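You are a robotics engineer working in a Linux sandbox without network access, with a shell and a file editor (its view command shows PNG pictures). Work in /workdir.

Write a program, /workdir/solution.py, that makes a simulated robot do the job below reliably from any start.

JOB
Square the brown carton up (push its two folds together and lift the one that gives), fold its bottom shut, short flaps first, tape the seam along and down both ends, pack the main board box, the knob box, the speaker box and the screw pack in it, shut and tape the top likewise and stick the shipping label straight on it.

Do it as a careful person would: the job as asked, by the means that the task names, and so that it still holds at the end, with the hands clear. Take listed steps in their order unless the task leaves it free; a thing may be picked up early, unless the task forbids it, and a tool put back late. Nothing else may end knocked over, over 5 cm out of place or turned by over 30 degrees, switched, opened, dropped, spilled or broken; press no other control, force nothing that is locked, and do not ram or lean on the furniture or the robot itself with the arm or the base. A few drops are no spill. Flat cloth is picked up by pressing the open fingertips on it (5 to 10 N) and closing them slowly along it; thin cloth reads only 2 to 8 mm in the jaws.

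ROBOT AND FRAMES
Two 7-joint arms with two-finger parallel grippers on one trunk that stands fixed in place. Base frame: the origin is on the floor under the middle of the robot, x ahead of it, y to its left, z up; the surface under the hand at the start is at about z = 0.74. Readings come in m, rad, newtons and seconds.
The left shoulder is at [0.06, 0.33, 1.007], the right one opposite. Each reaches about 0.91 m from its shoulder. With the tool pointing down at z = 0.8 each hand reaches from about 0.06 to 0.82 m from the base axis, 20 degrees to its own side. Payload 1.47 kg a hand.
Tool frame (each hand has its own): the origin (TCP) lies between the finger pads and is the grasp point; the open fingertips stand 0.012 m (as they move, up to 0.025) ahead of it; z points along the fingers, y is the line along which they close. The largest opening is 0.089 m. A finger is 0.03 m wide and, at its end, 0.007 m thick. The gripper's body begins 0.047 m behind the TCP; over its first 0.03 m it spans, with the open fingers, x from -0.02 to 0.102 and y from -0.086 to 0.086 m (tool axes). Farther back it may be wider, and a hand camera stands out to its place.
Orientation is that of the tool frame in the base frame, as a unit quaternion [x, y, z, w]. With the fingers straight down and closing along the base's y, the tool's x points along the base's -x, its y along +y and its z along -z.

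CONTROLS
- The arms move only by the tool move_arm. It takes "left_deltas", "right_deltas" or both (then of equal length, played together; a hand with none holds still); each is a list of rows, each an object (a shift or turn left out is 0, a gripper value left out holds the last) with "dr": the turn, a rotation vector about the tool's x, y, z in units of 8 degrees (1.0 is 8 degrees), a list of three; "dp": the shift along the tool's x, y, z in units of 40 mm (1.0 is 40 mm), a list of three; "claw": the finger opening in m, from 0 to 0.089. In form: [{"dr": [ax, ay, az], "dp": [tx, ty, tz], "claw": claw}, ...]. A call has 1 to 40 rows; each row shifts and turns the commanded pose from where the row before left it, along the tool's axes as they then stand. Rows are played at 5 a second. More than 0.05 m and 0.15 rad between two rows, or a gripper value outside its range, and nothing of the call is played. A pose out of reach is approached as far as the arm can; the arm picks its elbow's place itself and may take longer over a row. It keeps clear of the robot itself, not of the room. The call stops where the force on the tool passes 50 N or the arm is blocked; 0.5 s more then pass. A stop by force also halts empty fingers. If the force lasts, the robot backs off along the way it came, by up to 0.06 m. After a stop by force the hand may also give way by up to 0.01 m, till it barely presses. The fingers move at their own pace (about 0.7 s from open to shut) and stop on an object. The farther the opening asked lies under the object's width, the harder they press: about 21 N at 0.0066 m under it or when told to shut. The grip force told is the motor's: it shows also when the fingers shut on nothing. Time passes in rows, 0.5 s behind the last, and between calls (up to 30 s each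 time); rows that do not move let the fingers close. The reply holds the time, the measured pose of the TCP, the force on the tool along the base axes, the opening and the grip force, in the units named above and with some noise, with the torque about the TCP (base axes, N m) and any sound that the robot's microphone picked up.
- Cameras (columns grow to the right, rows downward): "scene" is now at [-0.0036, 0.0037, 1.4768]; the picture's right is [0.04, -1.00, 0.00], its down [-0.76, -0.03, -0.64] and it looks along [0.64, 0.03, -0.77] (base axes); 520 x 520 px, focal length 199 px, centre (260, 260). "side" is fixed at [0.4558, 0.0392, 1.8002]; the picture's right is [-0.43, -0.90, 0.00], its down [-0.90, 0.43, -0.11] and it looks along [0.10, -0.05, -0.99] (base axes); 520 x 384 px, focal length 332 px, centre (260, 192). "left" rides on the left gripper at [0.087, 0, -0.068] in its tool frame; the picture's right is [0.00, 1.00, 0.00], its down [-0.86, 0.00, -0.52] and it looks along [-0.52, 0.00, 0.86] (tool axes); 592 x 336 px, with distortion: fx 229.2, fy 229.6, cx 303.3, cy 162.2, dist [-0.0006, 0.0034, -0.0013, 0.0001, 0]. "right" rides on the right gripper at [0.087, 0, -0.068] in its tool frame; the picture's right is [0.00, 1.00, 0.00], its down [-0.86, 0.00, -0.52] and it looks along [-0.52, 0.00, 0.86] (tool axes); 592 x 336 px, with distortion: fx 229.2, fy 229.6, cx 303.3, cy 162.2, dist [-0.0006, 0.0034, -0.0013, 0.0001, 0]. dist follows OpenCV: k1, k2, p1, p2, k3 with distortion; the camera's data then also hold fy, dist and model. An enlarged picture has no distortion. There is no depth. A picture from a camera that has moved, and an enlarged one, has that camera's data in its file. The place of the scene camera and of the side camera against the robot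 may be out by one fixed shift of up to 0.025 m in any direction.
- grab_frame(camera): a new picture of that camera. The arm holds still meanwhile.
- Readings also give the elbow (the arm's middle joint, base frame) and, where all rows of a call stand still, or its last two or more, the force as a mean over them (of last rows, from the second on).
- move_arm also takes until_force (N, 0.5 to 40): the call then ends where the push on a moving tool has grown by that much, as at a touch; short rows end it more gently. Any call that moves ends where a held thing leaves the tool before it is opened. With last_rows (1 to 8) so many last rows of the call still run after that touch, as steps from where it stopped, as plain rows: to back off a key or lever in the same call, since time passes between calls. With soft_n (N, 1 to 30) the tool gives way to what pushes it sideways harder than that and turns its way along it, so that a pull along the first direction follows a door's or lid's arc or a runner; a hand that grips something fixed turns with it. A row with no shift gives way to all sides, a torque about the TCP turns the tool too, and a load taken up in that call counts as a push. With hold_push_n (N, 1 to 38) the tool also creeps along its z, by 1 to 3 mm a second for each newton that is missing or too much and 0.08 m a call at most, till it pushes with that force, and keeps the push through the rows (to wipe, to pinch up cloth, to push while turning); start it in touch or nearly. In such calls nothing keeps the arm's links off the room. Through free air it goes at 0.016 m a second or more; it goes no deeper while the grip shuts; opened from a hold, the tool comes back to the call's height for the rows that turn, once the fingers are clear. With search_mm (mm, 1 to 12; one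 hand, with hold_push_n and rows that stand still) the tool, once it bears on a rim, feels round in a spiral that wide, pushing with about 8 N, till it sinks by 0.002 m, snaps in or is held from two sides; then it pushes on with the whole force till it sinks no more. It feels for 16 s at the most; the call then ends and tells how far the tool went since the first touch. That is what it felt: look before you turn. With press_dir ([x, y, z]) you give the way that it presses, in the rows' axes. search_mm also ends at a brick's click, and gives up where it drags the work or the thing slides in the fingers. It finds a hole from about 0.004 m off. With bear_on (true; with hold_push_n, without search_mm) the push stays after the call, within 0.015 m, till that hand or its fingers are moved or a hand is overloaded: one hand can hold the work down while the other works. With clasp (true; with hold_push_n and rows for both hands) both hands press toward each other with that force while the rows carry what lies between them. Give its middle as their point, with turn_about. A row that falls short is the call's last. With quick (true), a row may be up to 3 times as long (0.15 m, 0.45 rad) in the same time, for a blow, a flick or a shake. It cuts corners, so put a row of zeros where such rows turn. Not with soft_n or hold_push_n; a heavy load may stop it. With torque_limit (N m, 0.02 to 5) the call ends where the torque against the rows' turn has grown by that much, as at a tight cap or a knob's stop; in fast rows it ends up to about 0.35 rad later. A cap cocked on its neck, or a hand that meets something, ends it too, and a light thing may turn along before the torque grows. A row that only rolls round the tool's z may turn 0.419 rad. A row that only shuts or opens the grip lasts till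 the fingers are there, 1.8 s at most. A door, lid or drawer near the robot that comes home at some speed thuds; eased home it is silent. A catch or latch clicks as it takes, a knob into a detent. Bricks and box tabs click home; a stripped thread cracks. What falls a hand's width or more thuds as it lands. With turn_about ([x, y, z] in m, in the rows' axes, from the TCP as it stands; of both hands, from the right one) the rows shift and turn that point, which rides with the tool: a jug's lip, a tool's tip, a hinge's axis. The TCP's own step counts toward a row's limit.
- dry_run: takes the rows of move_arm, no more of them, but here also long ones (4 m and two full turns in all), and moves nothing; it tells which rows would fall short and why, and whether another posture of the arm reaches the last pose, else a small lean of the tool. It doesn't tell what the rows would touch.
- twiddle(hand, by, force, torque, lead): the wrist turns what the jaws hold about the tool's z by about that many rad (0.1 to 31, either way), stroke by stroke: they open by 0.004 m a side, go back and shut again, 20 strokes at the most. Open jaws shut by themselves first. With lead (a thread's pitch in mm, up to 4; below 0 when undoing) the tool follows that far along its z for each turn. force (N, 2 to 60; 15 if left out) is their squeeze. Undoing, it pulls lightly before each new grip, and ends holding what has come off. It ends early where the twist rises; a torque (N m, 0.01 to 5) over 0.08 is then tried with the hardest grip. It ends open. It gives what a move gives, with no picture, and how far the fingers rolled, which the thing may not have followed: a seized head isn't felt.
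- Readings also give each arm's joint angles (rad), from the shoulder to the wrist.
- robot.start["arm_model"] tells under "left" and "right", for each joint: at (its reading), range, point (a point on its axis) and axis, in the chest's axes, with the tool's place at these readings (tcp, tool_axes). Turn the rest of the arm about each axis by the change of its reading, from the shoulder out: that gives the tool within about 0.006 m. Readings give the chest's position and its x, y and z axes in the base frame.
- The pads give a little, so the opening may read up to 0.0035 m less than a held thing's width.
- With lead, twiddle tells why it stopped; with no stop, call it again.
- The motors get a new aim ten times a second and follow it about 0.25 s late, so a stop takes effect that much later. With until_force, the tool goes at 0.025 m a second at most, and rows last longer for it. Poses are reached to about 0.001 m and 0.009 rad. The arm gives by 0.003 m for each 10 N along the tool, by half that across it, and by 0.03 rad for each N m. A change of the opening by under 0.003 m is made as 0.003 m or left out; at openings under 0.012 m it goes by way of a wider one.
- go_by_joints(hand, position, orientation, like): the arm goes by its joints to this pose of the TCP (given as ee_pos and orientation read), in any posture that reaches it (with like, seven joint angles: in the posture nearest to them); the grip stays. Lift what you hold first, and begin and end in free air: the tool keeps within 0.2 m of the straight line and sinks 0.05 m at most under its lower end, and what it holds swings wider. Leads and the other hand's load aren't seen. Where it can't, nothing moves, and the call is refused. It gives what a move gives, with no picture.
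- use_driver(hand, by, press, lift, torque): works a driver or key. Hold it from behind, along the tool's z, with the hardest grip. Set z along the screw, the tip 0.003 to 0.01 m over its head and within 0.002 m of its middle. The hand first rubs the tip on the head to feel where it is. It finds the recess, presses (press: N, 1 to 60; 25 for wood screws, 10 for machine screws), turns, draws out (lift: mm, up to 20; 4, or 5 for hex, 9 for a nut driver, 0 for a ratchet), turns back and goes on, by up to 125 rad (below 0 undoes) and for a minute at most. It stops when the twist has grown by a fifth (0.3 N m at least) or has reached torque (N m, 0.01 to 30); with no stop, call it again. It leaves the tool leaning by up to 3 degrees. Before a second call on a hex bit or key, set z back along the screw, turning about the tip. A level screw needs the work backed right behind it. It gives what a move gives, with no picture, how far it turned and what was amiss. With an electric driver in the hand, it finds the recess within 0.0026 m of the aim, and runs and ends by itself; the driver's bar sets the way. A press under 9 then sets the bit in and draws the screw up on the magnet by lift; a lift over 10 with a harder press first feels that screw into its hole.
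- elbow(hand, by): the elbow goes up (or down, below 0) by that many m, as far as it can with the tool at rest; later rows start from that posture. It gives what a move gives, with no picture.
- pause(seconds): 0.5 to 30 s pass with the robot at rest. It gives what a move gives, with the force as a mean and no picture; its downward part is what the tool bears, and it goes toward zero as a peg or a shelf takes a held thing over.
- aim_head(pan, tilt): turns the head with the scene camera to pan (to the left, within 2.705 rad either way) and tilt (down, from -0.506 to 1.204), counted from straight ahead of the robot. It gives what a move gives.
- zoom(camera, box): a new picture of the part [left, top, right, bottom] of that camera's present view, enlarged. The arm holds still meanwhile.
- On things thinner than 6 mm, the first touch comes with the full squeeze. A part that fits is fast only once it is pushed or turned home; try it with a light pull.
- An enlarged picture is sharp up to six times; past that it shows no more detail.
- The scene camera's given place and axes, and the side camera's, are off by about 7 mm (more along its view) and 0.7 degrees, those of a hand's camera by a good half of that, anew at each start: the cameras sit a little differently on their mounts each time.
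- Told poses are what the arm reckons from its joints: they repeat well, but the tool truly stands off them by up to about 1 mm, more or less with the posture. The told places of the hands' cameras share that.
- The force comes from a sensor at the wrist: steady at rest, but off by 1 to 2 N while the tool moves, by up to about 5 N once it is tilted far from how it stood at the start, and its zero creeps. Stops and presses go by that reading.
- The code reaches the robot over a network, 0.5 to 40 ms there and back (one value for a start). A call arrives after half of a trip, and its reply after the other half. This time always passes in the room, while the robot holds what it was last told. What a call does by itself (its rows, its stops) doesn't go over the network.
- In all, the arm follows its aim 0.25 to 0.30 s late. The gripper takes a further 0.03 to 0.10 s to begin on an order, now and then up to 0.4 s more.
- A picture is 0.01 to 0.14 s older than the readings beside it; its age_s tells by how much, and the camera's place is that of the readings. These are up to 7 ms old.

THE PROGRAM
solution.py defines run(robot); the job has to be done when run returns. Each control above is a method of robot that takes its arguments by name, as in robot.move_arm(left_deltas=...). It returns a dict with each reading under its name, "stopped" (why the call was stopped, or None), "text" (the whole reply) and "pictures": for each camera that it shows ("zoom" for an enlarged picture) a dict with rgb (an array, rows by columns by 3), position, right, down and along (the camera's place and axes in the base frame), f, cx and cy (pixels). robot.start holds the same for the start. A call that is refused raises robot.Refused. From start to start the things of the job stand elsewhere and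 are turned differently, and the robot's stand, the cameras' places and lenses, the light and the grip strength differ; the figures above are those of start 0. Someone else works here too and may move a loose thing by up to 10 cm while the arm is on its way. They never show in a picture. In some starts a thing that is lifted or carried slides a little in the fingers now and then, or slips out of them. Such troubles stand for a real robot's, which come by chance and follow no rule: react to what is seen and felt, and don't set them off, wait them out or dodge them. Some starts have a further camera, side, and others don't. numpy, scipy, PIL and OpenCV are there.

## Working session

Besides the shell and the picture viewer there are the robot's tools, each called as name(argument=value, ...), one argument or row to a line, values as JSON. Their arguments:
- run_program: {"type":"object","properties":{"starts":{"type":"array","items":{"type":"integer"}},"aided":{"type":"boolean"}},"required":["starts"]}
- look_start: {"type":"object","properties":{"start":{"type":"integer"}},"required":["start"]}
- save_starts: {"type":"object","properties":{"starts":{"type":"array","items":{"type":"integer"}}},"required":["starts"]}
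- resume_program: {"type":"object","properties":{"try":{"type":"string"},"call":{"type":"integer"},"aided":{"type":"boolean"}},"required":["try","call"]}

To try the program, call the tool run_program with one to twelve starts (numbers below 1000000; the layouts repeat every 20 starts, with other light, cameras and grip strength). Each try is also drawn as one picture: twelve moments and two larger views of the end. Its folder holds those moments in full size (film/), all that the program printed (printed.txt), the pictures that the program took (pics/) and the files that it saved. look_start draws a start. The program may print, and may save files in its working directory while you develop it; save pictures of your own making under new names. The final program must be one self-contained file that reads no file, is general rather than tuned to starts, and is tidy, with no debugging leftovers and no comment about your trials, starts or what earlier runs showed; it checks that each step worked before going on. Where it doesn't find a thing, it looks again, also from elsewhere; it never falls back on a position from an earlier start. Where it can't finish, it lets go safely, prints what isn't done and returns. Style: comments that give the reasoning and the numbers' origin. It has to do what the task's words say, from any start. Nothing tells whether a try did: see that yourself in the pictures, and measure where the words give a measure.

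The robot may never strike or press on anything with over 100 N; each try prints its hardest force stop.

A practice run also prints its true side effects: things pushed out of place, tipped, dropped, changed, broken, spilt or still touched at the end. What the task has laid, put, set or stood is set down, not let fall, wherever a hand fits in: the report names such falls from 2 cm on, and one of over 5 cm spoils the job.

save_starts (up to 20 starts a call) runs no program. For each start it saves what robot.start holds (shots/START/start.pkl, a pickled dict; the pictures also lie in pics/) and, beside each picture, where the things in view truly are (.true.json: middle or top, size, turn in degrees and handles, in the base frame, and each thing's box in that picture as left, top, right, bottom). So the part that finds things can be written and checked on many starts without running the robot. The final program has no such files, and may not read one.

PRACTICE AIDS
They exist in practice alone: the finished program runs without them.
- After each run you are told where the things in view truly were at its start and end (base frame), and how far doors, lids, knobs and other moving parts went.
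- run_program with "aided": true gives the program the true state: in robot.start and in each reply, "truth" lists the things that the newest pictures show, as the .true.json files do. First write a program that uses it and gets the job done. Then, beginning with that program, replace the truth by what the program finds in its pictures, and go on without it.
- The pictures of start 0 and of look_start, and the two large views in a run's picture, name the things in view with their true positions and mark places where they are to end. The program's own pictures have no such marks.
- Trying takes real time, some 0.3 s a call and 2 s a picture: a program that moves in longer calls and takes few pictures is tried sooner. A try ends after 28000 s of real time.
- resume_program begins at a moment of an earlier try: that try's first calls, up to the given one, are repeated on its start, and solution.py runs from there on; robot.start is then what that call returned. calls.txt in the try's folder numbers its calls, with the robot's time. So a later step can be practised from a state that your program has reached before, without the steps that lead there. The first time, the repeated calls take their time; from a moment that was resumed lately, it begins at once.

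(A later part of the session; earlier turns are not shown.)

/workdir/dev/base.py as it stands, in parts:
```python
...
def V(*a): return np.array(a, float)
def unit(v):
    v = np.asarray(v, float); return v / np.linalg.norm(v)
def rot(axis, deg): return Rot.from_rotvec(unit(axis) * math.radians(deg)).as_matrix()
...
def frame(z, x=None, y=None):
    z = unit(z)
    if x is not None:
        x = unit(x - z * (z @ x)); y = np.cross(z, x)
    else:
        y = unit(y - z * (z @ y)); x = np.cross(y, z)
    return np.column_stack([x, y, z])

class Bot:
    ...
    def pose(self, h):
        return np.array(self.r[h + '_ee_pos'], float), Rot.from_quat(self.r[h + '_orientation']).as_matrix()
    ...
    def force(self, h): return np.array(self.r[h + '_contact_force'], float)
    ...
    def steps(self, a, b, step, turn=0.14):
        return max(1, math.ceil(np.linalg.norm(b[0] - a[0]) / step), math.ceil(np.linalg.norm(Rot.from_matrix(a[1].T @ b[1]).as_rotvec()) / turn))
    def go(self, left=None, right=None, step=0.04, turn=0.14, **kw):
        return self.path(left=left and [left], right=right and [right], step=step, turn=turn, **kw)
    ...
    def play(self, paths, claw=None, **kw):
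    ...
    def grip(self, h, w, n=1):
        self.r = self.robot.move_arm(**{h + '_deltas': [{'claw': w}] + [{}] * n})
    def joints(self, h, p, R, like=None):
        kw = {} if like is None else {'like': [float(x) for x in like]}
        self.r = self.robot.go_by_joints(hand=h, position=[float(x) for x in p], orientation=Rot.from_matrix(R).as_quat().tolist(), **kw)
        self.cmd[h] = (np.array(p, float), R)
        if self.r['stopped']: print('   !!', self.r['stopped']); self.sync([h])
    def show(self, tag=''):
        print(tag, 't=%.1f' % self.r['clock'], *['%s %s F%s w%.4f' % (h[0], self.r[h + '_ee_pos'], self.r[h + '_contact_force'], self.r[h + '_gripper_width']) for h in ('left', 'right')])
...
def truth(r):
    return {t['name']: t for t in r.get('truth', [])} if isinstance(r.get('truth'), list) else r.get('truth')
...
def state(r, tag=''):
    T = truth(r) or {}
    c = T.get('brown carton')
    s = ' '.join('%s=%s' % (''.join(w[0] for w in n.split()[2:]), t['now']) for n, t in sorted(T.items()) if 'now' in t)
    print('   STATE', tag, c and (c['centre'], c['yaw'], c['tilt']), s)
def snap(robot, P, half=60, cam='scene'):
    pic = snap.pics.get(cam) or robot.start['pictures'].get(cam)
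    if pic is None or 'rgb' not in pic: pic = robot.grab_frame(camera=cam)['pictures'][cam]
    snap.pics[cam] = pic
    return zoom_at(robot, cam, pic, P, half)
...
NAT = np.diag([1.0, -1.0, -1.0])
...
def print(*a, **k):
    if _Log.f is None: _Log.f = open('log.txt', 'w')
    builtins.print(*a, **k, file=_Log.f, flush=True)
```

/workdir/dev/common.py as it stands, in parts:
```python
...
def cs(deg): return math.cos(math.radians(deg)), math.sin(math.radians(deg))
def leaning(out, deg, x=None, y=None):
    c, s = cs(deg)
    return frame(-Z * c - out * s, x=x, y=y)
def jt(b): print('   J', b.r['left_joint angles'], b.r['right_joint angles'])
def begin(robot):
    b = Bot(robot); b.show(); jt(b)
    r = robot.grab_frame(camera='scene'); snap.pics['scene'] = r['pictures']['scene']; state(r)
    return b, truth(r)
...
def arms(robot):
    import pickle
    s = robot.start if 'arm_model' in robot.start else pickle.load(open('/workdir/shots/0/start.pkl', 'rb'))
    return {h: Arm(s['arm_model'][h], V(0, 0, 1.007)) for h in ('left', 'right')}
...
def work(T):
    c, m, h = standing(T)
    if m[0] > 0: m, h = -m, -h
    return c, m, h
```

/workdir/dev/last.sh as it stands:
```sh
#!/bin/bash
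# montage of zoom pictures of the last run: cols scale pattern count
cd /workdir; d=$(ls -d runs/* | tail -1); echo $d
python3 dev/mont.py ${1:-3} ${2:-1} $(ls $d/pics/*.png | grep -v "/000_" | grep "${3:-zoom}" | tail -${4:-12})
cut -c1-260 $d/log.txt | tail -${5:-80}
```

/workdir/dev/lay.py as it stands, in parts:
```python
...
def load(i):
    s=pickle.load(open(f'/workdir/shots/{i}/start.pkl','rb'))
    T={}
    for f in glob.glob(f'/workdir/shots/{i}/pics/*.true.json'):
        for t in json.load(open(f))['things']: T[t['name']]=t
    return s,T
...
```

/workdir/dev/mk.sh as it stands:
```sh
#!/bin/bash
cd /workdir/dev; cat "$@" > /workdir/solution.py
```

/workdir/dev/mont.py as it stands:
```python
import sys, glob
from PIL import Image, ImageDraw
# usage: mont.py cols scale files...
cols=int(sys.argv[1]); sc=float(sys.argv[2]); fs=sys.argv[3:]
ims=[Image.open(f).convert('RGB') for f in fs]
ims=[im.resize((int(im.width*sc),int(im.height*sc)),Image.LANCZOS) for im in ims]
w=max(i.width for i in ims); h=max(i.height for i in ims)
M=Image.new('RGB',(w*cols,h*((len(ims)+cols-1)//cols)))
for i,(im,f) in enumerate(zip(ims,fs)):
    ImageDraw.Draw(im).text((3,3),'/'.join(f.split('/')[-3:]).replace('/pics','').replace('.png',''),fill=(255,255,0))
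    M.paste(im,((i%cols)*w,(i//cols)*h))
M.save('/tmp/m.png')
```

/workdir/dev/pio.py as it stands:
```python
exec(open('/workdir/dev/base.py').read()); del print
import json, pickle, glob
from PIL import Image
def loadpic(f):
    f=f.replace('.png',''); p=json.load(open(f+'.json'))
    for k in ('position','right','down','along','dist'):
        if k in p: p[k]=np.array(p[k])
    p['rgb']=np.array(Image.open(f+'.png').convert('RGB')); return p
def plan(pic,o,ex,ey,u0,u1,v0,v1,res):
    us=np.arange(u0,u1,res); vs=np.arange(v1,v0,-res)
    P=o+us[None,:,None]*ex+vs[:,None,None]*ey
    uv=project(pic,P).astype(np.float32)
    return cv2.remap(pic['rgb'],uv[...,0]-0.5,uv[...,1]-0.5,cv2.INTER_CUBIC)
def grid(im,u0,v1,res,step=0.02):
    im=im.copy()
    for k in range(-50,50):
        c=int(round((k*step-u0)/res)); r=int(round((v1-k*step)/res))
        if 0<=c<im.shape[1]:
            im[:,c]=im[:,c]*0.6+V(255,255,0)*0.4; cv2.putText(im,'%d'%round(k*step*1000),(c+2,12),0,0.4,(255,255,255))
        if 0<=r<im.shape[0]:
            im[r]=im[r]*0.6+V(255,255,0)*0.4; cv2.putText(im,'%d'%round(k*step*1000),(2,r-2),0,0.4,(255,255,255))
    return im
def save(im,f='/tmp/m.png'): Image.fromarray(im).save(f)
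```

```bash
cd /workdir/dev; cp kin.py kin_old.py; cat > kin.py <<'E'
class Arm:
    """Joint-space model of one arm; every method works on a batch of postures."""
    def __init__(self, model, chest):
        self.at = np.array(model['at']); self.lo, self.hi = np.array(model['range']).T
        self.point = np.array(model['point']) + chest
        self.axis = np.array([unit(a) for a in model['axis']])
        self.tcp = np.array(model['tcp']) + chest
        self.tool = Rot.from_matrix(np.array(model['tool_axes']).T).as_matrix()
        self.cross = [np.cross(np.eye(3), a) for a in self.axis]
        self.side = np.sign(self.point[0, 1])

    def fk(self, q):
        n = len(q); R = np.tile(np.eye(3), (n, 1, 1)); t = np.zeros((n, 3))
        pts, axs = np.empty((n, 7, 3)), np.empty((n, 7, 3))
        for i, d in enumerate((q - self.at).T):
            pts[:, i] = R @ self.point[i] + t; axs[:, i] = R @ self.axis[i]
            K = self.cross[i]; d = d[:, None, None]
            R = R @ (np.eye(3) + np.sin(d) * K + (1 - np.cos(d)) * (K @ K))
            t = pts[:, i] - R @ self.point[i]
        return R @ self.tcp + t, R @ self.tool, pts, axs

    def step(self, q, p, R, damping=1e-5):
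        p1, R1, pts, axs = self.fk(q)
        e = np.hstack([p - p1, 0.3 * Rot.from_matrix(R @ R1.transpose(0, 2, 1)).as_rotvec()])
        Jt = np.concatenate([np.cross(axs, p1[:, None] - pts), 0.3 * axs], 2)
        JJ = Jt.transpose(0, 2, 1) @ Jt
        dq = (Jt @ np.linalg.solve(JJ + damping * np.eye(6), e[..., None]))[..., 0]
        q = q + dq * np.minimum(1, 0.4 / (np.abs(dq).max(1, keepdims=True) + 1e-9))
        return q, np.linalg.norm(e, axis=1), JJ

    def postures(self, p, R, n=240):
        rng = np.random.default_rng(0)
        q = V(0, 0, 0, 1.7, 0, 1.0, 0) + rng.uniform(-1, 1, (n, 7)) * V(1.3, 1.0, 1.3, 0.7, 1.8, 1.5, 2.8)
        for _ in range(30):
            q, e, _ = self.step(q, p, R, 1e-4); q = np.clip(q, self.lo, self.hi)
        return q[e < 0.002]

    def chain(self, q):
        """Points along the links, from the upper arm to the gripper's body."""
        p, R, pts, _ = self.fk(q)
        knots = np.stack([pts[:, 0], pts[:, 2], pts[:, 3], pts[:, 4], pts[:, 6], p - 0.1 * R[:, :, 2]], 1)
        w = [(0, .35), (0, .7), (1, 0), (2, 0), (2, .2), (2, .4), (2, .6), (2, .8), (3, 0), (3, .5), (4, 0), (4, 1)]
        return np.stack([knots[:, i] * (1 - t) + knots[:, i + 1] * t for i, t in w], 1)

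    def follow(self, q, poses, others=()):
        """Runs the controller's least-motion tracking; returns the end postures and the worst strain met."""
        worst = np.zeros(len(q))
        for p, R in poses:
            for _ in range(3): q, e, JJ = self.step(q, p, R)
            c = self.chain(q)
            room = np.minimum(q - self.lo, self.hi - q).min(1)
            agile = np.sqrt(np.maximum(np.linalg.eigvalsh(JJ)[:, 0], 0))
            strain = 10 * np.maximum(0, 0.35 - room) + 40 * np.maximum(0, 0.06 - agile) + 300 * np.maximum(0, e - 0.002)
            strain += 30 * np.maximum(0, 0.2 - np.linalg.norm(c[..., :2], axis=2).min(1))
            strain += 30 * np.maximum(0, 0.98 - c[:, 2:5, 2].min(1))
            for o in others: strain += 30 * np.maximum(0, 0.2 - np.linalg.norm(c[:, :, None] - o, axis=3).min((1, 2)))
            strain += 1.5 * (1.3 - c[:, 3, 2]) + 2 * np.maximum(0, 0.33 - c[:, 3, 1] * self.side)
            worst = np.maximum(worst, strain)
        return q, worst
E
cat >> common.py <<'E'
OTHER = dict(left='right', right='left')
def dense(b, poses):
    out = [poses[0]]
    for a, z in zip(poses, poses[1:]): out += b.line(a, z, b.steps(a, z, 0.04, 0.15))
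    return out
def ready(b, A, h, poses, other=None, force=False):
    """Brings the hand to poses[0] in a posture from which the rest can be followed."""
    q0 = np.array([b.r[h + '_joint angles']]); o = OTHER[h]
    others = [A[o].chain(np.array([b.r[o + '_joint angles'] if other is None else other]))[0]]
    path = dense(b, poses)
    Q = A[h].postures(*poses[0]); Q1, s = A[h].follow(Q, path, others)
    k = np.argmin(s + 0.08 * np.abs(Q - q0).max(1))
    q1, s0 = A[h].follow(q0, dense(b, [b.pose(h)] + poses), others)
    print('   ready', h, 'direct %.2f best %.2f' % (s0[0], s[k]), Q[k].round(2), Q1[k].round(2))
    if s0[0] < s[k] + 0.3 and not force: return b.go(**{h: poses[0]})
    line = q0 + (Q[k] - q0) * np.linspace(0, 1, 20)[:, None]
    p = A[h].fk(line)[0]; print('   lowest %.3f' % p[:, 2].min(), 'arm gap %.3f' % np.linalg.norm(A[h].chain(line)[:, :, None] - A[o].chain(np.array([b.r[o + '_joint angles']]))[0], axis=3).min())
    b.joints(h, *poses[0], like=Q[k]); jt(b)
    return True
E
sed -i '/^def posture(b, A/,/b.joints(h, \*pose, like=best/d' common.py
cat > e14.py <<'E'
ROLLER = V(0.1815, -0.031, -0.009)
def gunpose(roller, m, al):
    h = np.cross(m, Z); ca, sa = cs(al)
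    G = np.column_stack([-Z * ca - m * sa, -m * ca + Z * sa, -h])
    return roller - G @ ROLLER, G @ NAT
def run(robot):
    b, T = begin(robot); A = arms(robot)
    c, m, h = work(T); print(c, m, h)
    g = V(0.581, -0.57, 0.769); Rg = rot(Z, -13)
    Rh = Rg @ NAT; p = g + Rg @ V(-0.04, -0.017, 0.009)
    RP = frame(-Z, x=m); pin = c + m * 0.075 + Z * 0.021
    b.go(left=(V(0.4, 0.15, 1.15), None))
    RQ = leaning(h, 35, x=m)
    ready(b, A, 'left', [(V(0.4, 0.15, 1.15), RP), (pin + Z * 0.1, RP), (pin, RP), (pin + Z * 0.03 + h * 0.07, RQ)])
    if not b.go(left=(pin + Z * 0.1, RP), claw=0.07): return
    jt(b)
    b.go(left=(pin + Z * 0.003, RP), step=0.01, rest=2); b.show('press'); state(b.r)
    b.play({'left': [b.cmd['left']] * 8}, hold_push_n=14, bear_on=True); b.show('pin'); state(snap(robot, c, 70, 'side'))
    b.go(right=(p + Z * 0.05, Rh)); b.go(right=(p, Rh), step=0.01, rest=2); b.show('at gun')
    b.grip('right', 0.0, 3); b.show('gripped')
    robot.grab_frame(camera='right')
    b.go(right=(p + Z * 0.25, Rh), step=0.02, rest=3); b.show('lifted'); print(b.r['right_torque'], b.r['right_gripper_force'])
    way = [gunpose(c + m * a + Z * z, m, al) for a, z, al in ((-.15, .03, -5), (-.15, -.05, -5), (-.13, .012, 0), (0, .012, 0), (.13, .012, 45), (.13, -.065, 45))]
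    first = (way[0][0] - h * 0.12, way[0][1])
    ready(b, A, 'right', [first] + way)
    b.go(right=way[0], rest=2); b.show('above'); print(b.r['right_torque']); jt(b)
    r = robot.grab_frame(camera='right'); print(truth(r).get('blue tape gun')); state(r)
    state(snap(robot, c - m * 0.15, 40, 'side')); state(snap(robot, c - m * 0.15, 40))
E
./mk.sh base.py kin.py common.py e14.py; python3 -c "
exec(open('/workdir/solution.py').read()); del print
import pickle,time
class R: start=pickle.load(open('/workdir/shots/0/start.pkl','rb'))
A=arms(R); t=time.time(); Q=A['left'].postures(V(.4,.1,1.1),NAT); print(len(Q),time.time()-t)
t=time.time(); q,s=A['left'].follow(Q,[(V(.4,.1,1.1-.01*i),NAT) for i in range(20)]); print(time.time()-t, np.sort(s)[:10], Q[np.argsort(s)[:5]])
"
```

```text
207 0.1201333999633789
0.2667055130004883 [0. 0. 0. 0. 0. 0. 0. 0. 0. 0.] [[ 1.1861 -0.2622 -0.5034  1.8951 -0.1258  1.4781  0.7089]
 [ 1.1528 -0.2577 -0.476   1.8954 -0.1175  1.477   0.7013]
 [ 0.836  -0.2305 -0.2082  1.8968 -0.0474  1.4706  0.6379]
 [ 0.8175 -0.2296 -0.1923  1.8968 -0.0437  1.4704  0.6345]
 [ 0.8064 -0.2292 -0.1828  1.8968 -0.0415  1.4703  0.6325]]
```

resume_program(
  try="020_start10",
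  call=141,
  aided=true,
)

```text
start 10: the program crashed; ended at 345 s after 13 calls; force stops 0; side effects: sk carton back bottom is still touched; sk carton front bottom is still touched; sk gun is still touched; picture: runs/021_start10/film.png
truly, at the start (base frame, m): brown carton middle [0.445, -0.116, 0.742], turned -88.0 degrees; main board box middle [0.423, 0.09, 0.753], turned 17.0 degrees; brown carton inside top [0.403, -0.117, 0.833], turned -88.0 degrees; knob box middle [0.45, 0.229, 0.754], turned 26.0 degrees; speaker box middle [0.584, 0.296, 0.755], turned 97.0 degrees; screw pack middle [0.566, 0.136, 0.756], turned -119.0 degrees; shipping label middle [0.676, 0.129, 0.815], turned -84.0 degrees; brown carton left wall middle [0.444, -0.091, 0.749], turned to 2.0 degrees (shut 90.0, open 0.0); brown carton left bottom flap middle [0.354, -0.094, 0.749], turned to 0.0 degrees (shut 90.0, open 0.0); brown carton front bottom flap middle [0.351, -0.119, 0.742], turned to 0.0 degrees (shut 90.0, open 0.0); brown carton left top flap middle [0.534, -0.087, 0.749], turned to 0.0 degrees (shut 90.0, open 0.0); brown carton front top flap middle [0.539, -0.112, 0.742], turned to 0.0 degrees (shut 90.0, open 0.0); brown carton back wall middle [0.452, -0.295, 0.752], turned to 178.0 degrees (shut 90.0, open 0.0); brown carton back bottom flap middle [0.358, -0.299, 0.752], turned to 0.0 degrees (shut 90.0, open 0.0); brown carton back top flap middle [0.546, -0.292, 0.752], turned to 0.0 degrees (shut 90.0, open 0.0); label feeder middle [0.702, 0.131, 0.777], turned -84.0 degrees
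truly, at the end (base frame, m): brown carton middle [0.513, -0.257, 0.879], turned 10.0 degrees; main board box middle [0.424, 0.083, 0.753], turned 17.0 degrees; knob box middle [0.45, 0.229, 0.754], turned 26.0 degrees; speaker box middle [0.584, 0.296, 0.755], turned 97.0 degrees; screw pack middle [0.566, 0.136, 0.756], turned -119.0 degrees; shipping label middle [0.676, 0.129, 0.815], turned -84.0 degrees; brown carton left bottom flap middle [0.43, -0.181, 0.923], turned to 90.0 degrees (shut 90.0, open 0.0); blue tape gun middle [0.581, -0.57, 1.018], turned -13.0 degrees; brown carton left wall middle [0.385, -0.187, 0.879], turned to 87.9 degrees (shut 90.0, open 0.0); brown carton front bottom flap middle [0.505, -0.212, 0.927], turned to 90.3 degrees (shut 90.0, open 0.0); brown carton back bottom flap middle [0.495, -0.12, 0.927], turned to 90.3 degrees (shut 90.0, open 0.0); brown carton back wall middle [0.486, -0.075, 0.879], turned to 92.1 degrees (shut 90.0, open 0.0); brown carton right bottom flap middle [0.57, -0.152, 0.923], turned to 90.0 degrees (shut 90.0, open 0.0); brown carton left top flap middle [0.385, -0.187, 0.789], turned to 0.0 degrees (shut 90.0, open 0.0); brown carton back top flap middle [0.486, -0.074, 0.785], turned to -1.1 degrees (shut 90.0, open 0.0); brown carton right wall middle [0.615, -0.145, 0.879], turned to 87.9 degrees (shut 90.0, open 0.0)
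truly, parts that move: brown carton left wall turns from 90 (shut) to 0 (open) degrees: 2 at the start, 2 to 88.5 on the way, 87.9 at the end; brown carton left bottom flap turns from 90 (shut) to 0 (open) degrees: 0 at the start, 0 to 90 on the way, 90 at the end; brown carton front bottom flap turns from 90 (shut) to 0 (open) degrees: 0 at the start, -0.4 to 90.3 on the way, 90.3 at the end; brown carton left top flap turns from 90 (shut) to 0 (open) degrees: 0 at the start, 0 to 0 on the way, 0 at the end; brown carton front top flap turns from 90 (shut) to 0 (open) degrees: 0 at the start, 0 to 2.6 on the way, 2.5 at the end; brown carton back wall turns from 90 (shut) to 0 (open) degrees: 178 at the start, 91.5 to 178 on the way, 92.1 at the end; brown carton back bottom flap turns from 90 (shut) to 0 (open) degrees: 0 at the start, 0 to 90.3 on the way, 90.3 at the end; brown carton back top flap turns from 90 (shut) to 0 (open) degrees: 0 at the start, -1.7 to 1.4 on the way, -1.1 at the end
Traceback (most recent call last):
  File "solution.py", line 257, in run
    ready(b, A, 'right', [first] + way)
    ~~~~~^^^^^^^^^^^^^^^^^^^^^^^^^^^^^^
  File "solution.py", line 225, in ready
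    k = np.argmin(s + 0.08 * np.abs(Q - q0).max(1))
ValueError: attempt to get argmin of an empty sequence
```

```bash
cd /workdir; dev/last.sh 3 0.8 "zoom\|right" 5 70 | cut -c1-200
```

```text
runs/021_start10
 t=317.7 l [0.4842, -0.0907, 1.0675] F[-0.2, -0.2, 0.1] w0.0000 r [0.5405, -0.5773, 1.0782] F[0.4, 0.1, -0.1] w0.0400
   J [0.218, 0.161, 0.517, 1.712, 0.23, 0.958, 2.365] [-0.536, 0.227, 0.07, 1.44, -0.016, 1.478, -0.246]
   STATE  ([0.512, -0.253, 0.879], 10.0, 90) bbf=53.4 btf=1.4 bw=92.1 fbf=52.4 lbf=89.0 ltf=0.0 lw=87.9 rbf=89.0 rw=87.9
[ 0.496 -0.163  0.927] [-0.9848 -0.1736  0.    ] [-0.1736  0.9848 -0.    ]
   ready left direct 19.26 best 0.50 [ 0.67 -0.28 -0.14  1.8  -0.04  1.62 -2.44] [ 0.66  0.01  0.17  2.19  0.68  0.5  -2.66]
   lowest 1.149 arm gap 0.587
   J [0.686, -0.278, -0.161, 1.796, -0.042, 1.623, -2.438] [-0.534, 0.225, 0.068, 1.443, -0.017, 1.477, -0.244]
   J [0.897, 0.567, 0.084, 1.028, -0.047, 1.546, -1.997] [-0.534, 0.225, 0.068, 1.443, -0.017, 1.477, -0.244]
press t=332.3 l [0.4225, -0.1762, 0.955] F[-0.1, -0.1, 6.5] w0.0691 r [0.54, -0.5776, 1.078] F[-0.1, 0.1, -0.4] w0.0400
   STATE  ([0.513, -0.253, 0.879], 10.0, 90) bbf=82.5 btf=1.1 bw=92.1 fbf=81.8 ftf=0.4 lbf=89.6 ltf=0.0 lw=87.9 rbf=89.6
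pin t=335.0 l [0.4228, -0.1771, 0.9451] F[-1.0, -0.9, 10.6] w0.0724 r [0.54, -0.5776, 1.078] F[0.0, 0.1, -0.4] w0.0400
   STATE  ([0.513, -0.256, 0.879], 10.0, 90) bbf=90.3 btf=-0.7 bw=92.1 fbf=90.3 ftf=2.2 lbf=90.0 ltf=0.0 lw=87.9 rbf=90.0
at gun t=339.4 l [0.4231, -0.1775, 0.9444] F[-1.7, 0.0, 13.8] w0.0720 r [0.5386, -0.5777, 0.7778] F[0.2, -0.2, -0.1] w0.0400
gripped t=341.2 l [0.4231, -0.1775, 0.9444] F[-1.6, 0.0, 13.9] w0.0720 r [0.5392, -0.5775, 0.7781] F[-1.6, 0.2, 1.6] w0.0220
lifted t=345.0 l [0.4231, -0.1775, 0.9444] F[-1.8, 0.1, 13.8] w0.0720 r [0.5385, -0.5781, 1.0272] F[0.0, 0.2, -4.6] w0.0220
[-0.05, 0.27, -0.01] 25.0
```

View /tmp/m.png

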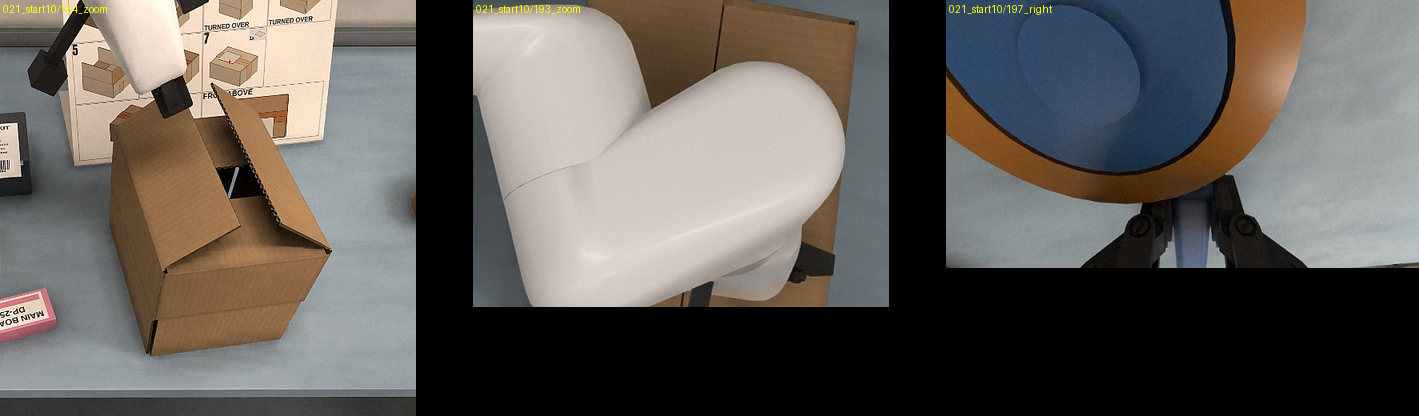

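```bash
cd /workdir; ls runs/007_start5/pics runs/006_start10/pics runs/005_start10/pics runs/004_start15/pics | grep png | tr '\n' ' '; cat dev/t2.py | head -40; grep -n "" runs/021_start10/calls.txt | tail -8
```

```text
000_left.png 000_right.png 000_scene.png 000_side.png 010_right.png 014_right.png 015_zoom.png 020_right.png 021_zoom.png 026_right.png 027_zoom.png 031_right.png 032_zoom.png 037_right.png 038_zoom.png 000_left.png 000_right.png 000_scene.png 000_side.png 005_zoom.png 008_zoom.png 011_zoom.png 014_zoom.png 000_left.png 000_right.png 000_scene.png 000_side.png 009_zoom.png 015_zoom.png 020_zoom.png 025_zoom.png 030_zoom.png 034_zoom.png 000_left.png 000_right.png 000_scene.png 000_side.png 010_zoom.png 016_zoom.png 021_zoom.png 026_zoom.png 030_zoom.png 034_zoom.png exec(open('/workdir/dev/pio.py').read())
R=rot(Z,4.0); o=V(0.466,-0.527,0.796)
a=plan(loadpic('../runs/004_start15/pics/015_zoom'),o,R@X,R@Y,-0.17,0.17,-0.07,0.08,0.0003)
b=plan(loadpic('../runs/004_start15/pics/021_zoom'),o,R@X,R@Y,-0.17,0.17,-0.07,0.08,0.0003)
save(np.vstack([grid(a,-0.17,0.08,0.0003),grid(b,-0.17,0.08,0.0003)]))
147:147 335.0 s move_arm
148:148 335.0 s grab_frame
149:149 335.0 s zoom
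150:150 337.5 s move_arm
151:151 339.4 s move_arm
152:152 341.2 s move_arm
153:153 341.2 s grab_frame
154:154 345.0 s move_arm
```

```bash
cd /workdir; python3 dev/mont.py 2 1 runs/007_start5/pics/*zoom.png runs/007_start5/pics/010_right.png
```

```text
Traceback (most recent call last):
  File "/workdir/dev/mont.py", line 5, in <module>
    ims=[Image.open(f).convert('RGB') for f in fs]
         ~~~~~~~~~~^^^
FileNotFoundError: [Errno 2] No such file or directory: 'runs/007_start5/pics/010_right.png'
```

View /tmp/m.png

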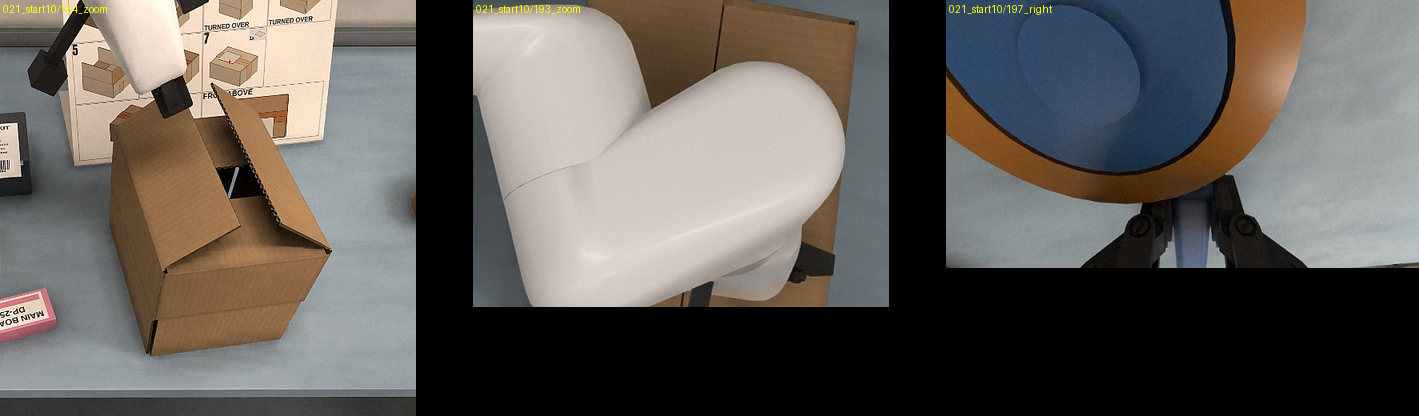

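```bash
cd /workdir; python3 dev/mont.py 2 1 runs/004_start15/pics/*zoom.png runs/004_start15/pics/010_right.png
```

```text
(no output)
```

View /tmp/m.png

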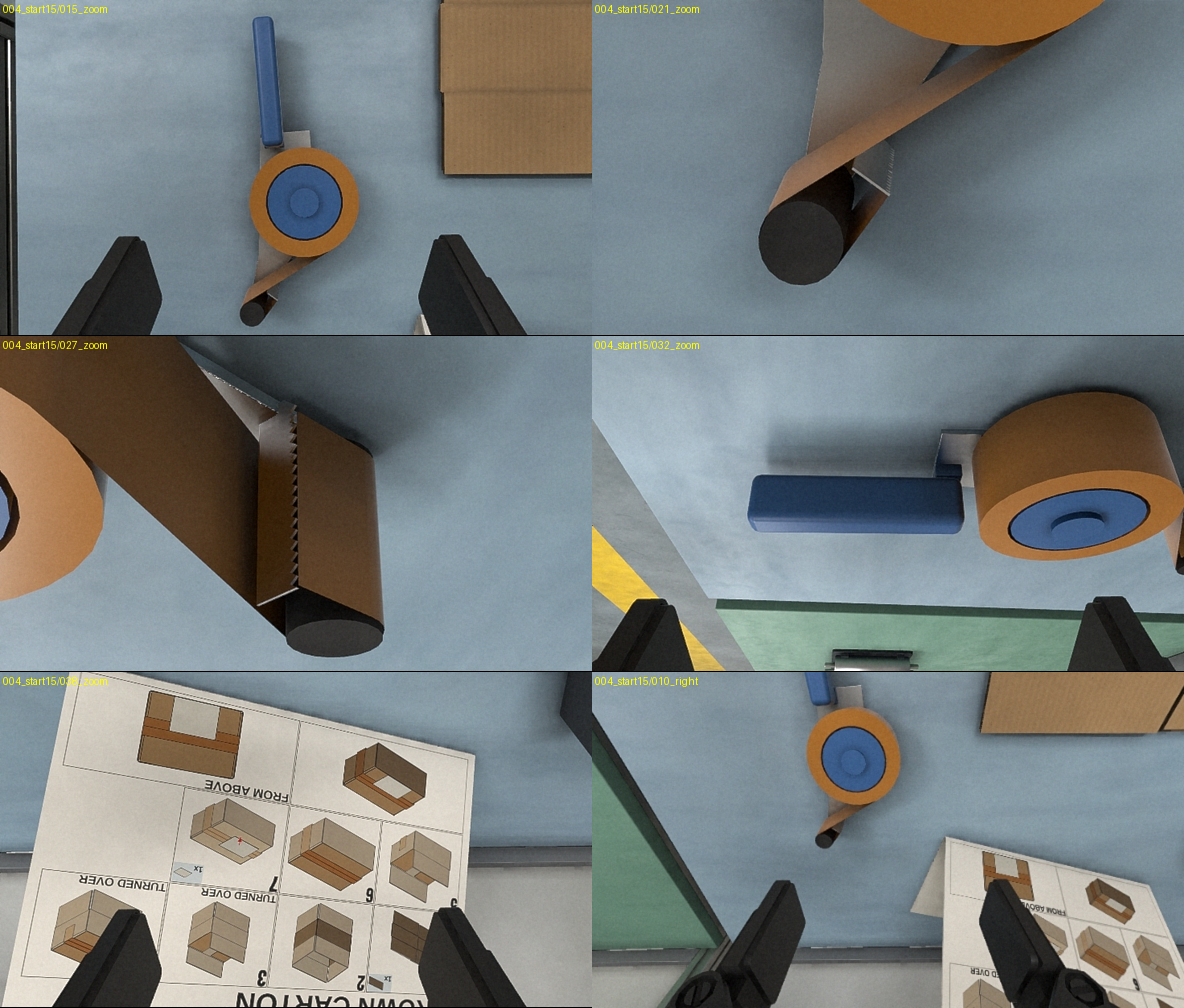

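```bash
cd /workdir/dev; cat > e15.py <<'E'
ROLLER = V(0.1815, -0.031, -0.009)
def gunpose(roller, m, al):
    h = np.cross(m, Z); ca, sa = cs(al)
    G = np.column_stack([-Z * ca - m * sa, -m * ca + Z * sa, -h])
    return roller - G @ ROLLER, G @ NAT
def run(robot):
    b, T = begin(robot); A = arms(robot)
    m = rot(Z, 190) @ X; h = np.cross(m, Z); c = V(0.5, -0.1655, 0.927)
    def G(a, z, al): return gunpose(c + m * a + Z * z, m, al)
    def rep(tag):
        p, R = b.pose('right'); r = p + R @ NAT @ ROLLER - c; F = b.force('right') - F0; t = np.array(b.r['right_torque']) - T0
        print(tag, 'roller m %.4f h %.4f z %.4f' % (r @ m, r @ h, r[2]), 'F m %.1f h %.1f z %.1f' % (F @ m, F @ h, F[2]), 'T m %.2f h %.2f z %.2f' % (t @ m, t @ h, t[2]), 'w', b.r['right_gripper_width'], 'L', b.force('left'))
    def look(P):
        r = robot.grab_frame(camera='right'); print(truth(r).get('blue tape gun')); state(r)
        snap(robot, P, 40, 'side')
    way = [G(*w) for w in ((-.145, .03, 15), (-.145, -.05, 15), (-.13, .012, 15), (0, .012, 0))]
    ready(b, A, 'right', [G(-.12, .06, 20)] + way)
    b.go(right=way[0], rest=3); F0 = b.force('right'); T0 = np.array(b.r['right_torque']); print(F0, T0); rep('above'); jt(b)
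    look(c - m * 0.15)
    b.go(right=way[1], step=0.015, rest=3); rep('down')
    for a in (-.137, -.133, -.131, -.129, -.127, -.125, -.123):
        b.path(right=[G(a, -.05, 15)], step=0.003, rest=3); rep('a %g' % a)
        if (b.force('right') - F0) @ m < -3: break
    look(c - m * 0.15)
    for z in (-.04, -.03, -.015, 0):
        b.play({'right': b.line(b.cmd['right'], G(a, z, 15), 3) + [G(a, z, 15)] * 2}); rep('z %g' % z)
    look(c - m * 0.15)
    r = -a - 0.117
    for ph in (30, 60, 90):
        g = G(-0.117 - 0.010 * cs(ph)[0], 0.012 * cs(ph)[1], 15)
        b.play({'right': b.line(b.cmd['right'], g, 3) + [g] * 2}); rep('ph %g' % ph)
    for a in (-.10, -.07, -.04):
        g = G(a, 0.012, np.interp(a, (-.117, -.04), (15, 0)))
        b.play({'right': b.line(b.cmd['right'], g, 6) + [g] * 2}); rep('a %g' % a)
    look(c - m * 0.1); jt(b)
E
sed -i 's/Q = A\[h\].postures(\*poses\[0\]); Q1/Q = A[h].postures(*poses[0]); assert len(Q), "no posture"; Q1/' common.py
./mk.sh base.py kin.py common.py e15.py; python3 -c "
exec(open('/workdir/solution.py').read()); del print
import pickle,time
class R: start=pickle.load(open('/workdir/shots/0/start.pkl','rb'))
A=arms(R)
for cx,psi in ((.5,190),(.55,185),(.55,180),(.47,190)):
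  m = rot(Z, psi) @ X; c = V(cx, -0.1655, 0.927)
  G=lambda a,z,al: gunpose(c + m * a + Z * z, m, al)
  way=[G(*w) for w in ((-.12,.06,20),(-.145, .03, 15), (-.145, -.05, 15), (-.13, .012, 15),(-.07,.012,5), (0, .012, 0),(.04,.012,15),(.08,.012,30),(.13,.012,45),(.13,-.06,45))]
  Q=A['right'].postures(*way[0]); print(cx,psi,len(Q))
  if len(Q):
    q,s=A['right'].follow(Q,way); k=np.argmin(s); print(s[k],Q[k],q[k])
"
```

```text
0.5 190 163
0.13607678608089302 [-0.1668  0.3991 -0.0001  1.5605  1.437   1.8859  0.8116] [-0.3344 -0.2518 -0.2244  2.724   0.9367  1.9568 -0.2289]
0.55 185 162
0.17385580218704033 [-0.1686  0.5024  0.0023  1.4158  1.4817  1.8089  0.8638] [-0.2948 -0.2109 -0.1547  2.695   1.1166  1.8628 -0.1894]
0.55 180 161
0.1461425584956818 [-0.1846  0.423   0.0082  1.5299  1.5011  1.7339  0.8343] [-0.2883 -0.3262 -0.1184  2.805   1.2272  1.7843 -0.1542]
0.47 190 171
0.10479736172746101 [-0.1882  0.2978  0.0141  1.698   1.4181  1.8862  0.7732] [-0.3729 -0.3492 -0.254   2.8055  0.8723  1.977  -0.2244]
```

resume_program(
  try="021_start10",
  call=154,
  aided=true,
)

```text
start 10: the program ran to its end; ended at 374 s after 26 calls; force stops 0; side effects: sk carton back bottom is still touched; sk carton front bottom is still touched; sk gun is still touched; picture: runs/022_start10/film.png
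truly, at the start (base frame, m): brown carton middle [0.445, -0.116, 0.742], turned -88.0 degrees; main board box middle [0.423, 0.09, 0.753], turned 17.0 degrees; brown carton inside top [0.403, -0.117, 0.833], turned -88.0 degrees; knob box middle [0.45, 0.229, 0.754], turned 26.0 degrees; speaker box middle [0.584, 0.296, 0.755], turned 97.0 degrees; screw pack middle [0.566, 0.136, 0.756], turned -119.0 degrees; shipping label middle [0.676, 0.129, 0.815], turned -84.0 degrees; brown carton left wall middle [0.444, -0.091, 0.749], turned to 2.0 degrees (shut 90.0, open 0.0); brown carton left bottom flap middle [0.354, -0.094, 0.749], turned to 0.0 degrees (shut 90.0, open 0.0); brown carton front bottom flap middle [0.351, -0.119, 0.742], turned to 0.0 degrees (shut 90.0, open 0.0); brown carton left top flap middle [0.534, -0.087, 0.749], turned to 0.0 degrees (shut 90.0, open 0.0); brown carton front top flap middle [0.539, -0.112, 0.742], turned to 0.0 degrees (shut 90.0, open 0.0); brown carton back wall middle [0.452, -0.295, 0.752], turned to 178.0 degrees (shut 90.0, open 0.0); brown carton back bottom flap middle [0.358, -0.299, 0.752], turned to 0.0 degrees (shut 90.0, open 0.0); brown carton back top flap middle [0.546, -0.292, 0.752], turned to 0.0 degrees (shut 90.0, open 0.0); label feeder middle [0.702, 0.131, 0.777], turned -84.0 degrees
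truly, at the end (base frame, m): brown carton middle [0.513, -0.257, 0.879], turned 10.0 degrees; main board box middle [0.424, 0.083, 0.753], turned 17.0 degrees; knob box middle [0.45, 0.229, 0.754], turned 26.0 degrees; speaker box middle [0.584, 0.296, 0.755], turned 97.0 degrees; screw pack middle [0.566, 0.136, 0.756], turned -119.0 degrees; shipping label middle [0.676, 0.129, 0.815], turned -84.0 degrees; brown carton left bottom flap middle [0.43, -0.181, 0.923], turned to 90.0 degrees (shut 90.0, open 0.0); blue tape gun middle [0.587, -0.149, 1.082], turned 8.0 degrees; brown carton left wall middle [0.385, -0.187, 0.879], turned to 87.9 degrees (shut 90.0, open 0.0); brown carton front bottom flap middle [0.505, -0.212, 0.927], turned to 90.3 degrees (shut 90.0, open 0.0); brown carton back bottom flap middle [0.495, -0.12, 0.927], turned to 90.3 degrees (shut 90.0, open 0.0); brown carton back wall middle [0.486, -0.075, 0.879], turned to 92.1 degrees (shut 90.0, open 0.0); brown carton right bottom flap middle [0.569, -0.152, 0.923], turned to 90.0 degrees (shut 90.0, open 0.0); brown carton left top flap middle [0.385, -0.187, 0.789], turned to 0.0 degrees (shut 90.0, open 0.0); brown carton back top flap middle [0.486, -0.074, 0.785], turned to -1.0 degrees (shut 90.0, open 0.0); brown carton right wall middle [0.615, -0.145, 0.879], turned to 87.9 degrees (shut 90.0, open 0.0)
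truly, parts that move: brown carton left wall turns from 90 (shut) to 0 (open) degrees: 2 at the start, 2 to 87.9 on the way, 87.9 at the end; brown carton left bottom flap turns from 90 (shut) to 0 (open) degrees: 0 at the start, 0 to 90 on the way, 90 at the end; brown carton front bottom flap turns from 90 (shut) to 0 (open) degrees: 0 at the start, 0 to 90.3 on the way, 90.3 at the end; brown carton left top flap turns from 90 (shut) to 0 (open) degrees: 0 at the start, 0 to 0 on the way, 0 at the end; brown carton front top flap turns from 90 (shut) to 0 (open) degrees: 0 at the start, 0 to 2.6 on the way, 2.5 at the end; brown carton back wall turns from 90 (shut) to 0 (open) degrees: 178 at the start, 92.1 to 178 on the way, 92.1 at the end; brown carton back bottom flap turns from 90 (shut) to 0 (open) degrees: 0 at the start, 0 to 90.3 on the way, 90.3 at the end; brown carton back top flap turns from 90 (shut) to 0 (open) degrees: 0 at the start, -1.1 to 1.4 on the way, -1 at the end
```

```bash
cd /workdir; dev/last.sh 3 0.8 "zoom\|right" 8 70 | cut -c1-200
```

```text
runs/022_start10
 t=345.0 l [0.423, -0.1774, 0.9445] F[-1.8, 0.1, 13.8] w0.0720 r [0.5387, -0.5779, 1.0272] F[0.0, 0.2, -4.6] w0.0220
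   J [0.871, 0.546, 0.108, 1.365, -0.059, 1.223, -1.984] [-0.503, 0.209, 0.028, 1.609, -0.005, 1.323, -0.246]
   STATE  ([0.513, -0.257, 0.879], 10.0, 90) bbf=90.3 bw=92.1 fbf=90.3 ftf=2.5 lbf=90.0 ltf=0.0 lw=87.9 rbf=90.0
   ready right direct 1.27 best 1.28 [-0.74  0.5   0.77  1.58  1.18  1.64  0.87] [-0.85  0.35  0.75  1.86  1.22  1.7   1.03]
[-0.2 -0.2 -4.4] [-0.04  0.16 -0.04]
above roller m -0.1443 h 0.0007 z 0.0281 F m 0.0 h 0.0 z 0.0 T m 0.00 h 0.00 z 0.00 w 0.022 L [-0.7 -0.1 13.5]
   J [0.871, 0.545, 0.108, 1.367, -0.059, 1.222, -1.984] [-0.347, 0.581, 0.302, 1.4, 1.316, 1.761, 0.916]
{'name': 'blue tape gun', 'centre': [0.652, -0.138, 1.105], 'size': [0.307, 0.125, 0.058], 'yaw': 10.0, 'tilt': 90, 'foot_top_z': [0.94, 1.269], 'handles': [[0.611, -0.146, 1.191]]}
   STATE  ([0.513, -0.257, 0.879], 10.0, 90) bbf=90.3 btf=-1.1 bw=92.1 fbf=90.3 lbf=90.0 ltf=0.0 lw=87.9 rbf=90.0
down roller m -0.1444 h 0.0007 z -0.0512 F m -0.2 h 0.3 z -0.1 T m -0.01 h 0.01 z 0.04 w 0.022 L [-0.6  0.  13.6]
a -0.137 roller m -0.1365 h 0.0003 z -0.0511 F m -0.2 h 0.3 z 0.1 T m 0.01 h -0.01 z 0.04 w 0.022 L [-0.5 -0.1 13.6]
a -0.133 roller m -0.1336 h -0.0002 z -0.0513 F m -1.8 h 0.1 z -0.3 T m -0.01 h -0.19 z -0.01 w 0.022 L [-0.8 -0.1 13.7]
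a -0.131 roller m -0.1335 h -0.0001 z -0.0510 F m -3.6 h 0.1 z -0.1 T m -0.03 h -0.43 z -0.05 w 0.022 L [-0.8  0.  13.6]
{'name': 'blue tape gun', 'centre': [0.64, -0.141, 1.026], 'size': [0.307, 0.125, 0.058], 'yaw': 9.0, 'tilt': 90, 'foot_top_z': [0.861, 1.191], 'handles': [[0.598, -0.148, 1.111]]}
   STATE  ([0.513, -0.257, 0.879], 10.0, 90) bbf=90.3 btf=-1.1 bw=92.1 fbf=90.3 lbf=90.0 ltf=0.0 lw=87.9 rbf=90.0 rw=87.9
z -0.04 roller m -0.1325 h 0.0001 z -0.0416 F m -1.6 h 0.0 z -0.1 T m -0.03 h -0.26 z 0.00 w 0.022 L [-0.6 -0.1 13.6]
z -0.03 roller m -0.1323 h -0.0004 z -0.0316 F m -1.3 h 0.1 z -0.2 T m -0.00 h -0.26 z -0.04 w 0.022 L [-0.7 -0.1 13.5]
z -0.015 roller m -0.1327 h 0.0001 z -0.0161 F m -1.6 h -0.1 z -0.5 T m -0.03 h -0.29 z -0.03 w 0.022 L [-0.7 -0.1 13.5]
z 0 roller m -0.1319 h 0.0003 z -0.0012 F m -1.0 h 0.0 z 0.5 T m 0.01 h -0.21 z -0.04 w 0.022 L [-0.6 -0.2 13.6]
{'name': 'blue tape gun', 'centre': [0.639, -0.141, 1.076], 'size': [0.307, 0.125, 0.058], 'yaw': 10.0, 'tilt': 90, 'foot_top_z': [0.911, 1.24], 'handles': [[0.598, -0.148, 1.161]]}
   STATE  ([0.513, -0.257, 0.879], 10.0, 90) bbf=90.3 btf=-1.1 bw=92.1 fbf=90.3 lbf=90.0 ltf=0.0 lw=87.9 rbf=90.0 rw=87.9
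ph 30 roller m -0.1278 h 0.0008 z 0.0051 F m -2.0 h -0.1 z 2.6 T m -0.06 h -0.39 z -0.03 w 0.022 L [-0.7 -0.1 13.6]
   !! ['heard: rip']
ph 60 roller m -0.1246 h 0.0005 z 0.0098 F m -2.5 h -0.2 z 2.7 T m -0.05 h -0.45 z -0.03 w 0.022 L [-0.7 -0.1 13.5]
ph 90 roller m -0.1217 h 0.0009 z 0.0117 F m -3.5 h 0.1 z 4.5 T m -0.11 h -0.67 z -0.03 w 0.022 L [-0.7 -0.3 13.5]
a -0.1 roller m -0.1015 h 0.0010 z 0.0129 F m -1.0 h 0.2 z 7.7 T m -0.05 h -0.22 z 0.00 w 0.022 L [-0.5 -0.2 13.3]
   !! ['heard: rip']
a -0.07 roller m -0.0711 h 0.0016 z 0.0128 F m -1.1 h 0.4 z 8.1 T m -0.11 h -0.12 z 0.00 w 0.022 L [-0.6 -0.3 13.4]
   !! ['heard: rip']
a -0.04 roller m -0.0402 h 0.0015 z 0.0128 F m -1.3 h 0.3 z 8.9 T m -0.09 h -0.01 z 0.01 w 0.022 L [-0.6 -0.2 13.4]
{'name': 'blue tape gun', 'centre': [0.587, -0.149, 1.082], 'size': [0.307, 0.125, 0.058], 'yaw': 8.0, 'tilt': 90, 'foot_top_z': [0.928, 1.236], 'handles': [[0.569, -0.152, 1.176]]}
   STATE  ([0.513, -0.257, 0.879], 10.0, 90) bbf=90.3 btf=-1.0 bw=92.1 fbf=90.3 lbf=90.0 ltf=0.0 lw=87.9 rbf=90.0 rw=87.9
   J [0.871, 0.545, 0.108, 1.367, -0.059, 1.222, -1.984] [-0.401, 0.407, 0.286, 1.684, 1.318, 1.798, 1.049]
```

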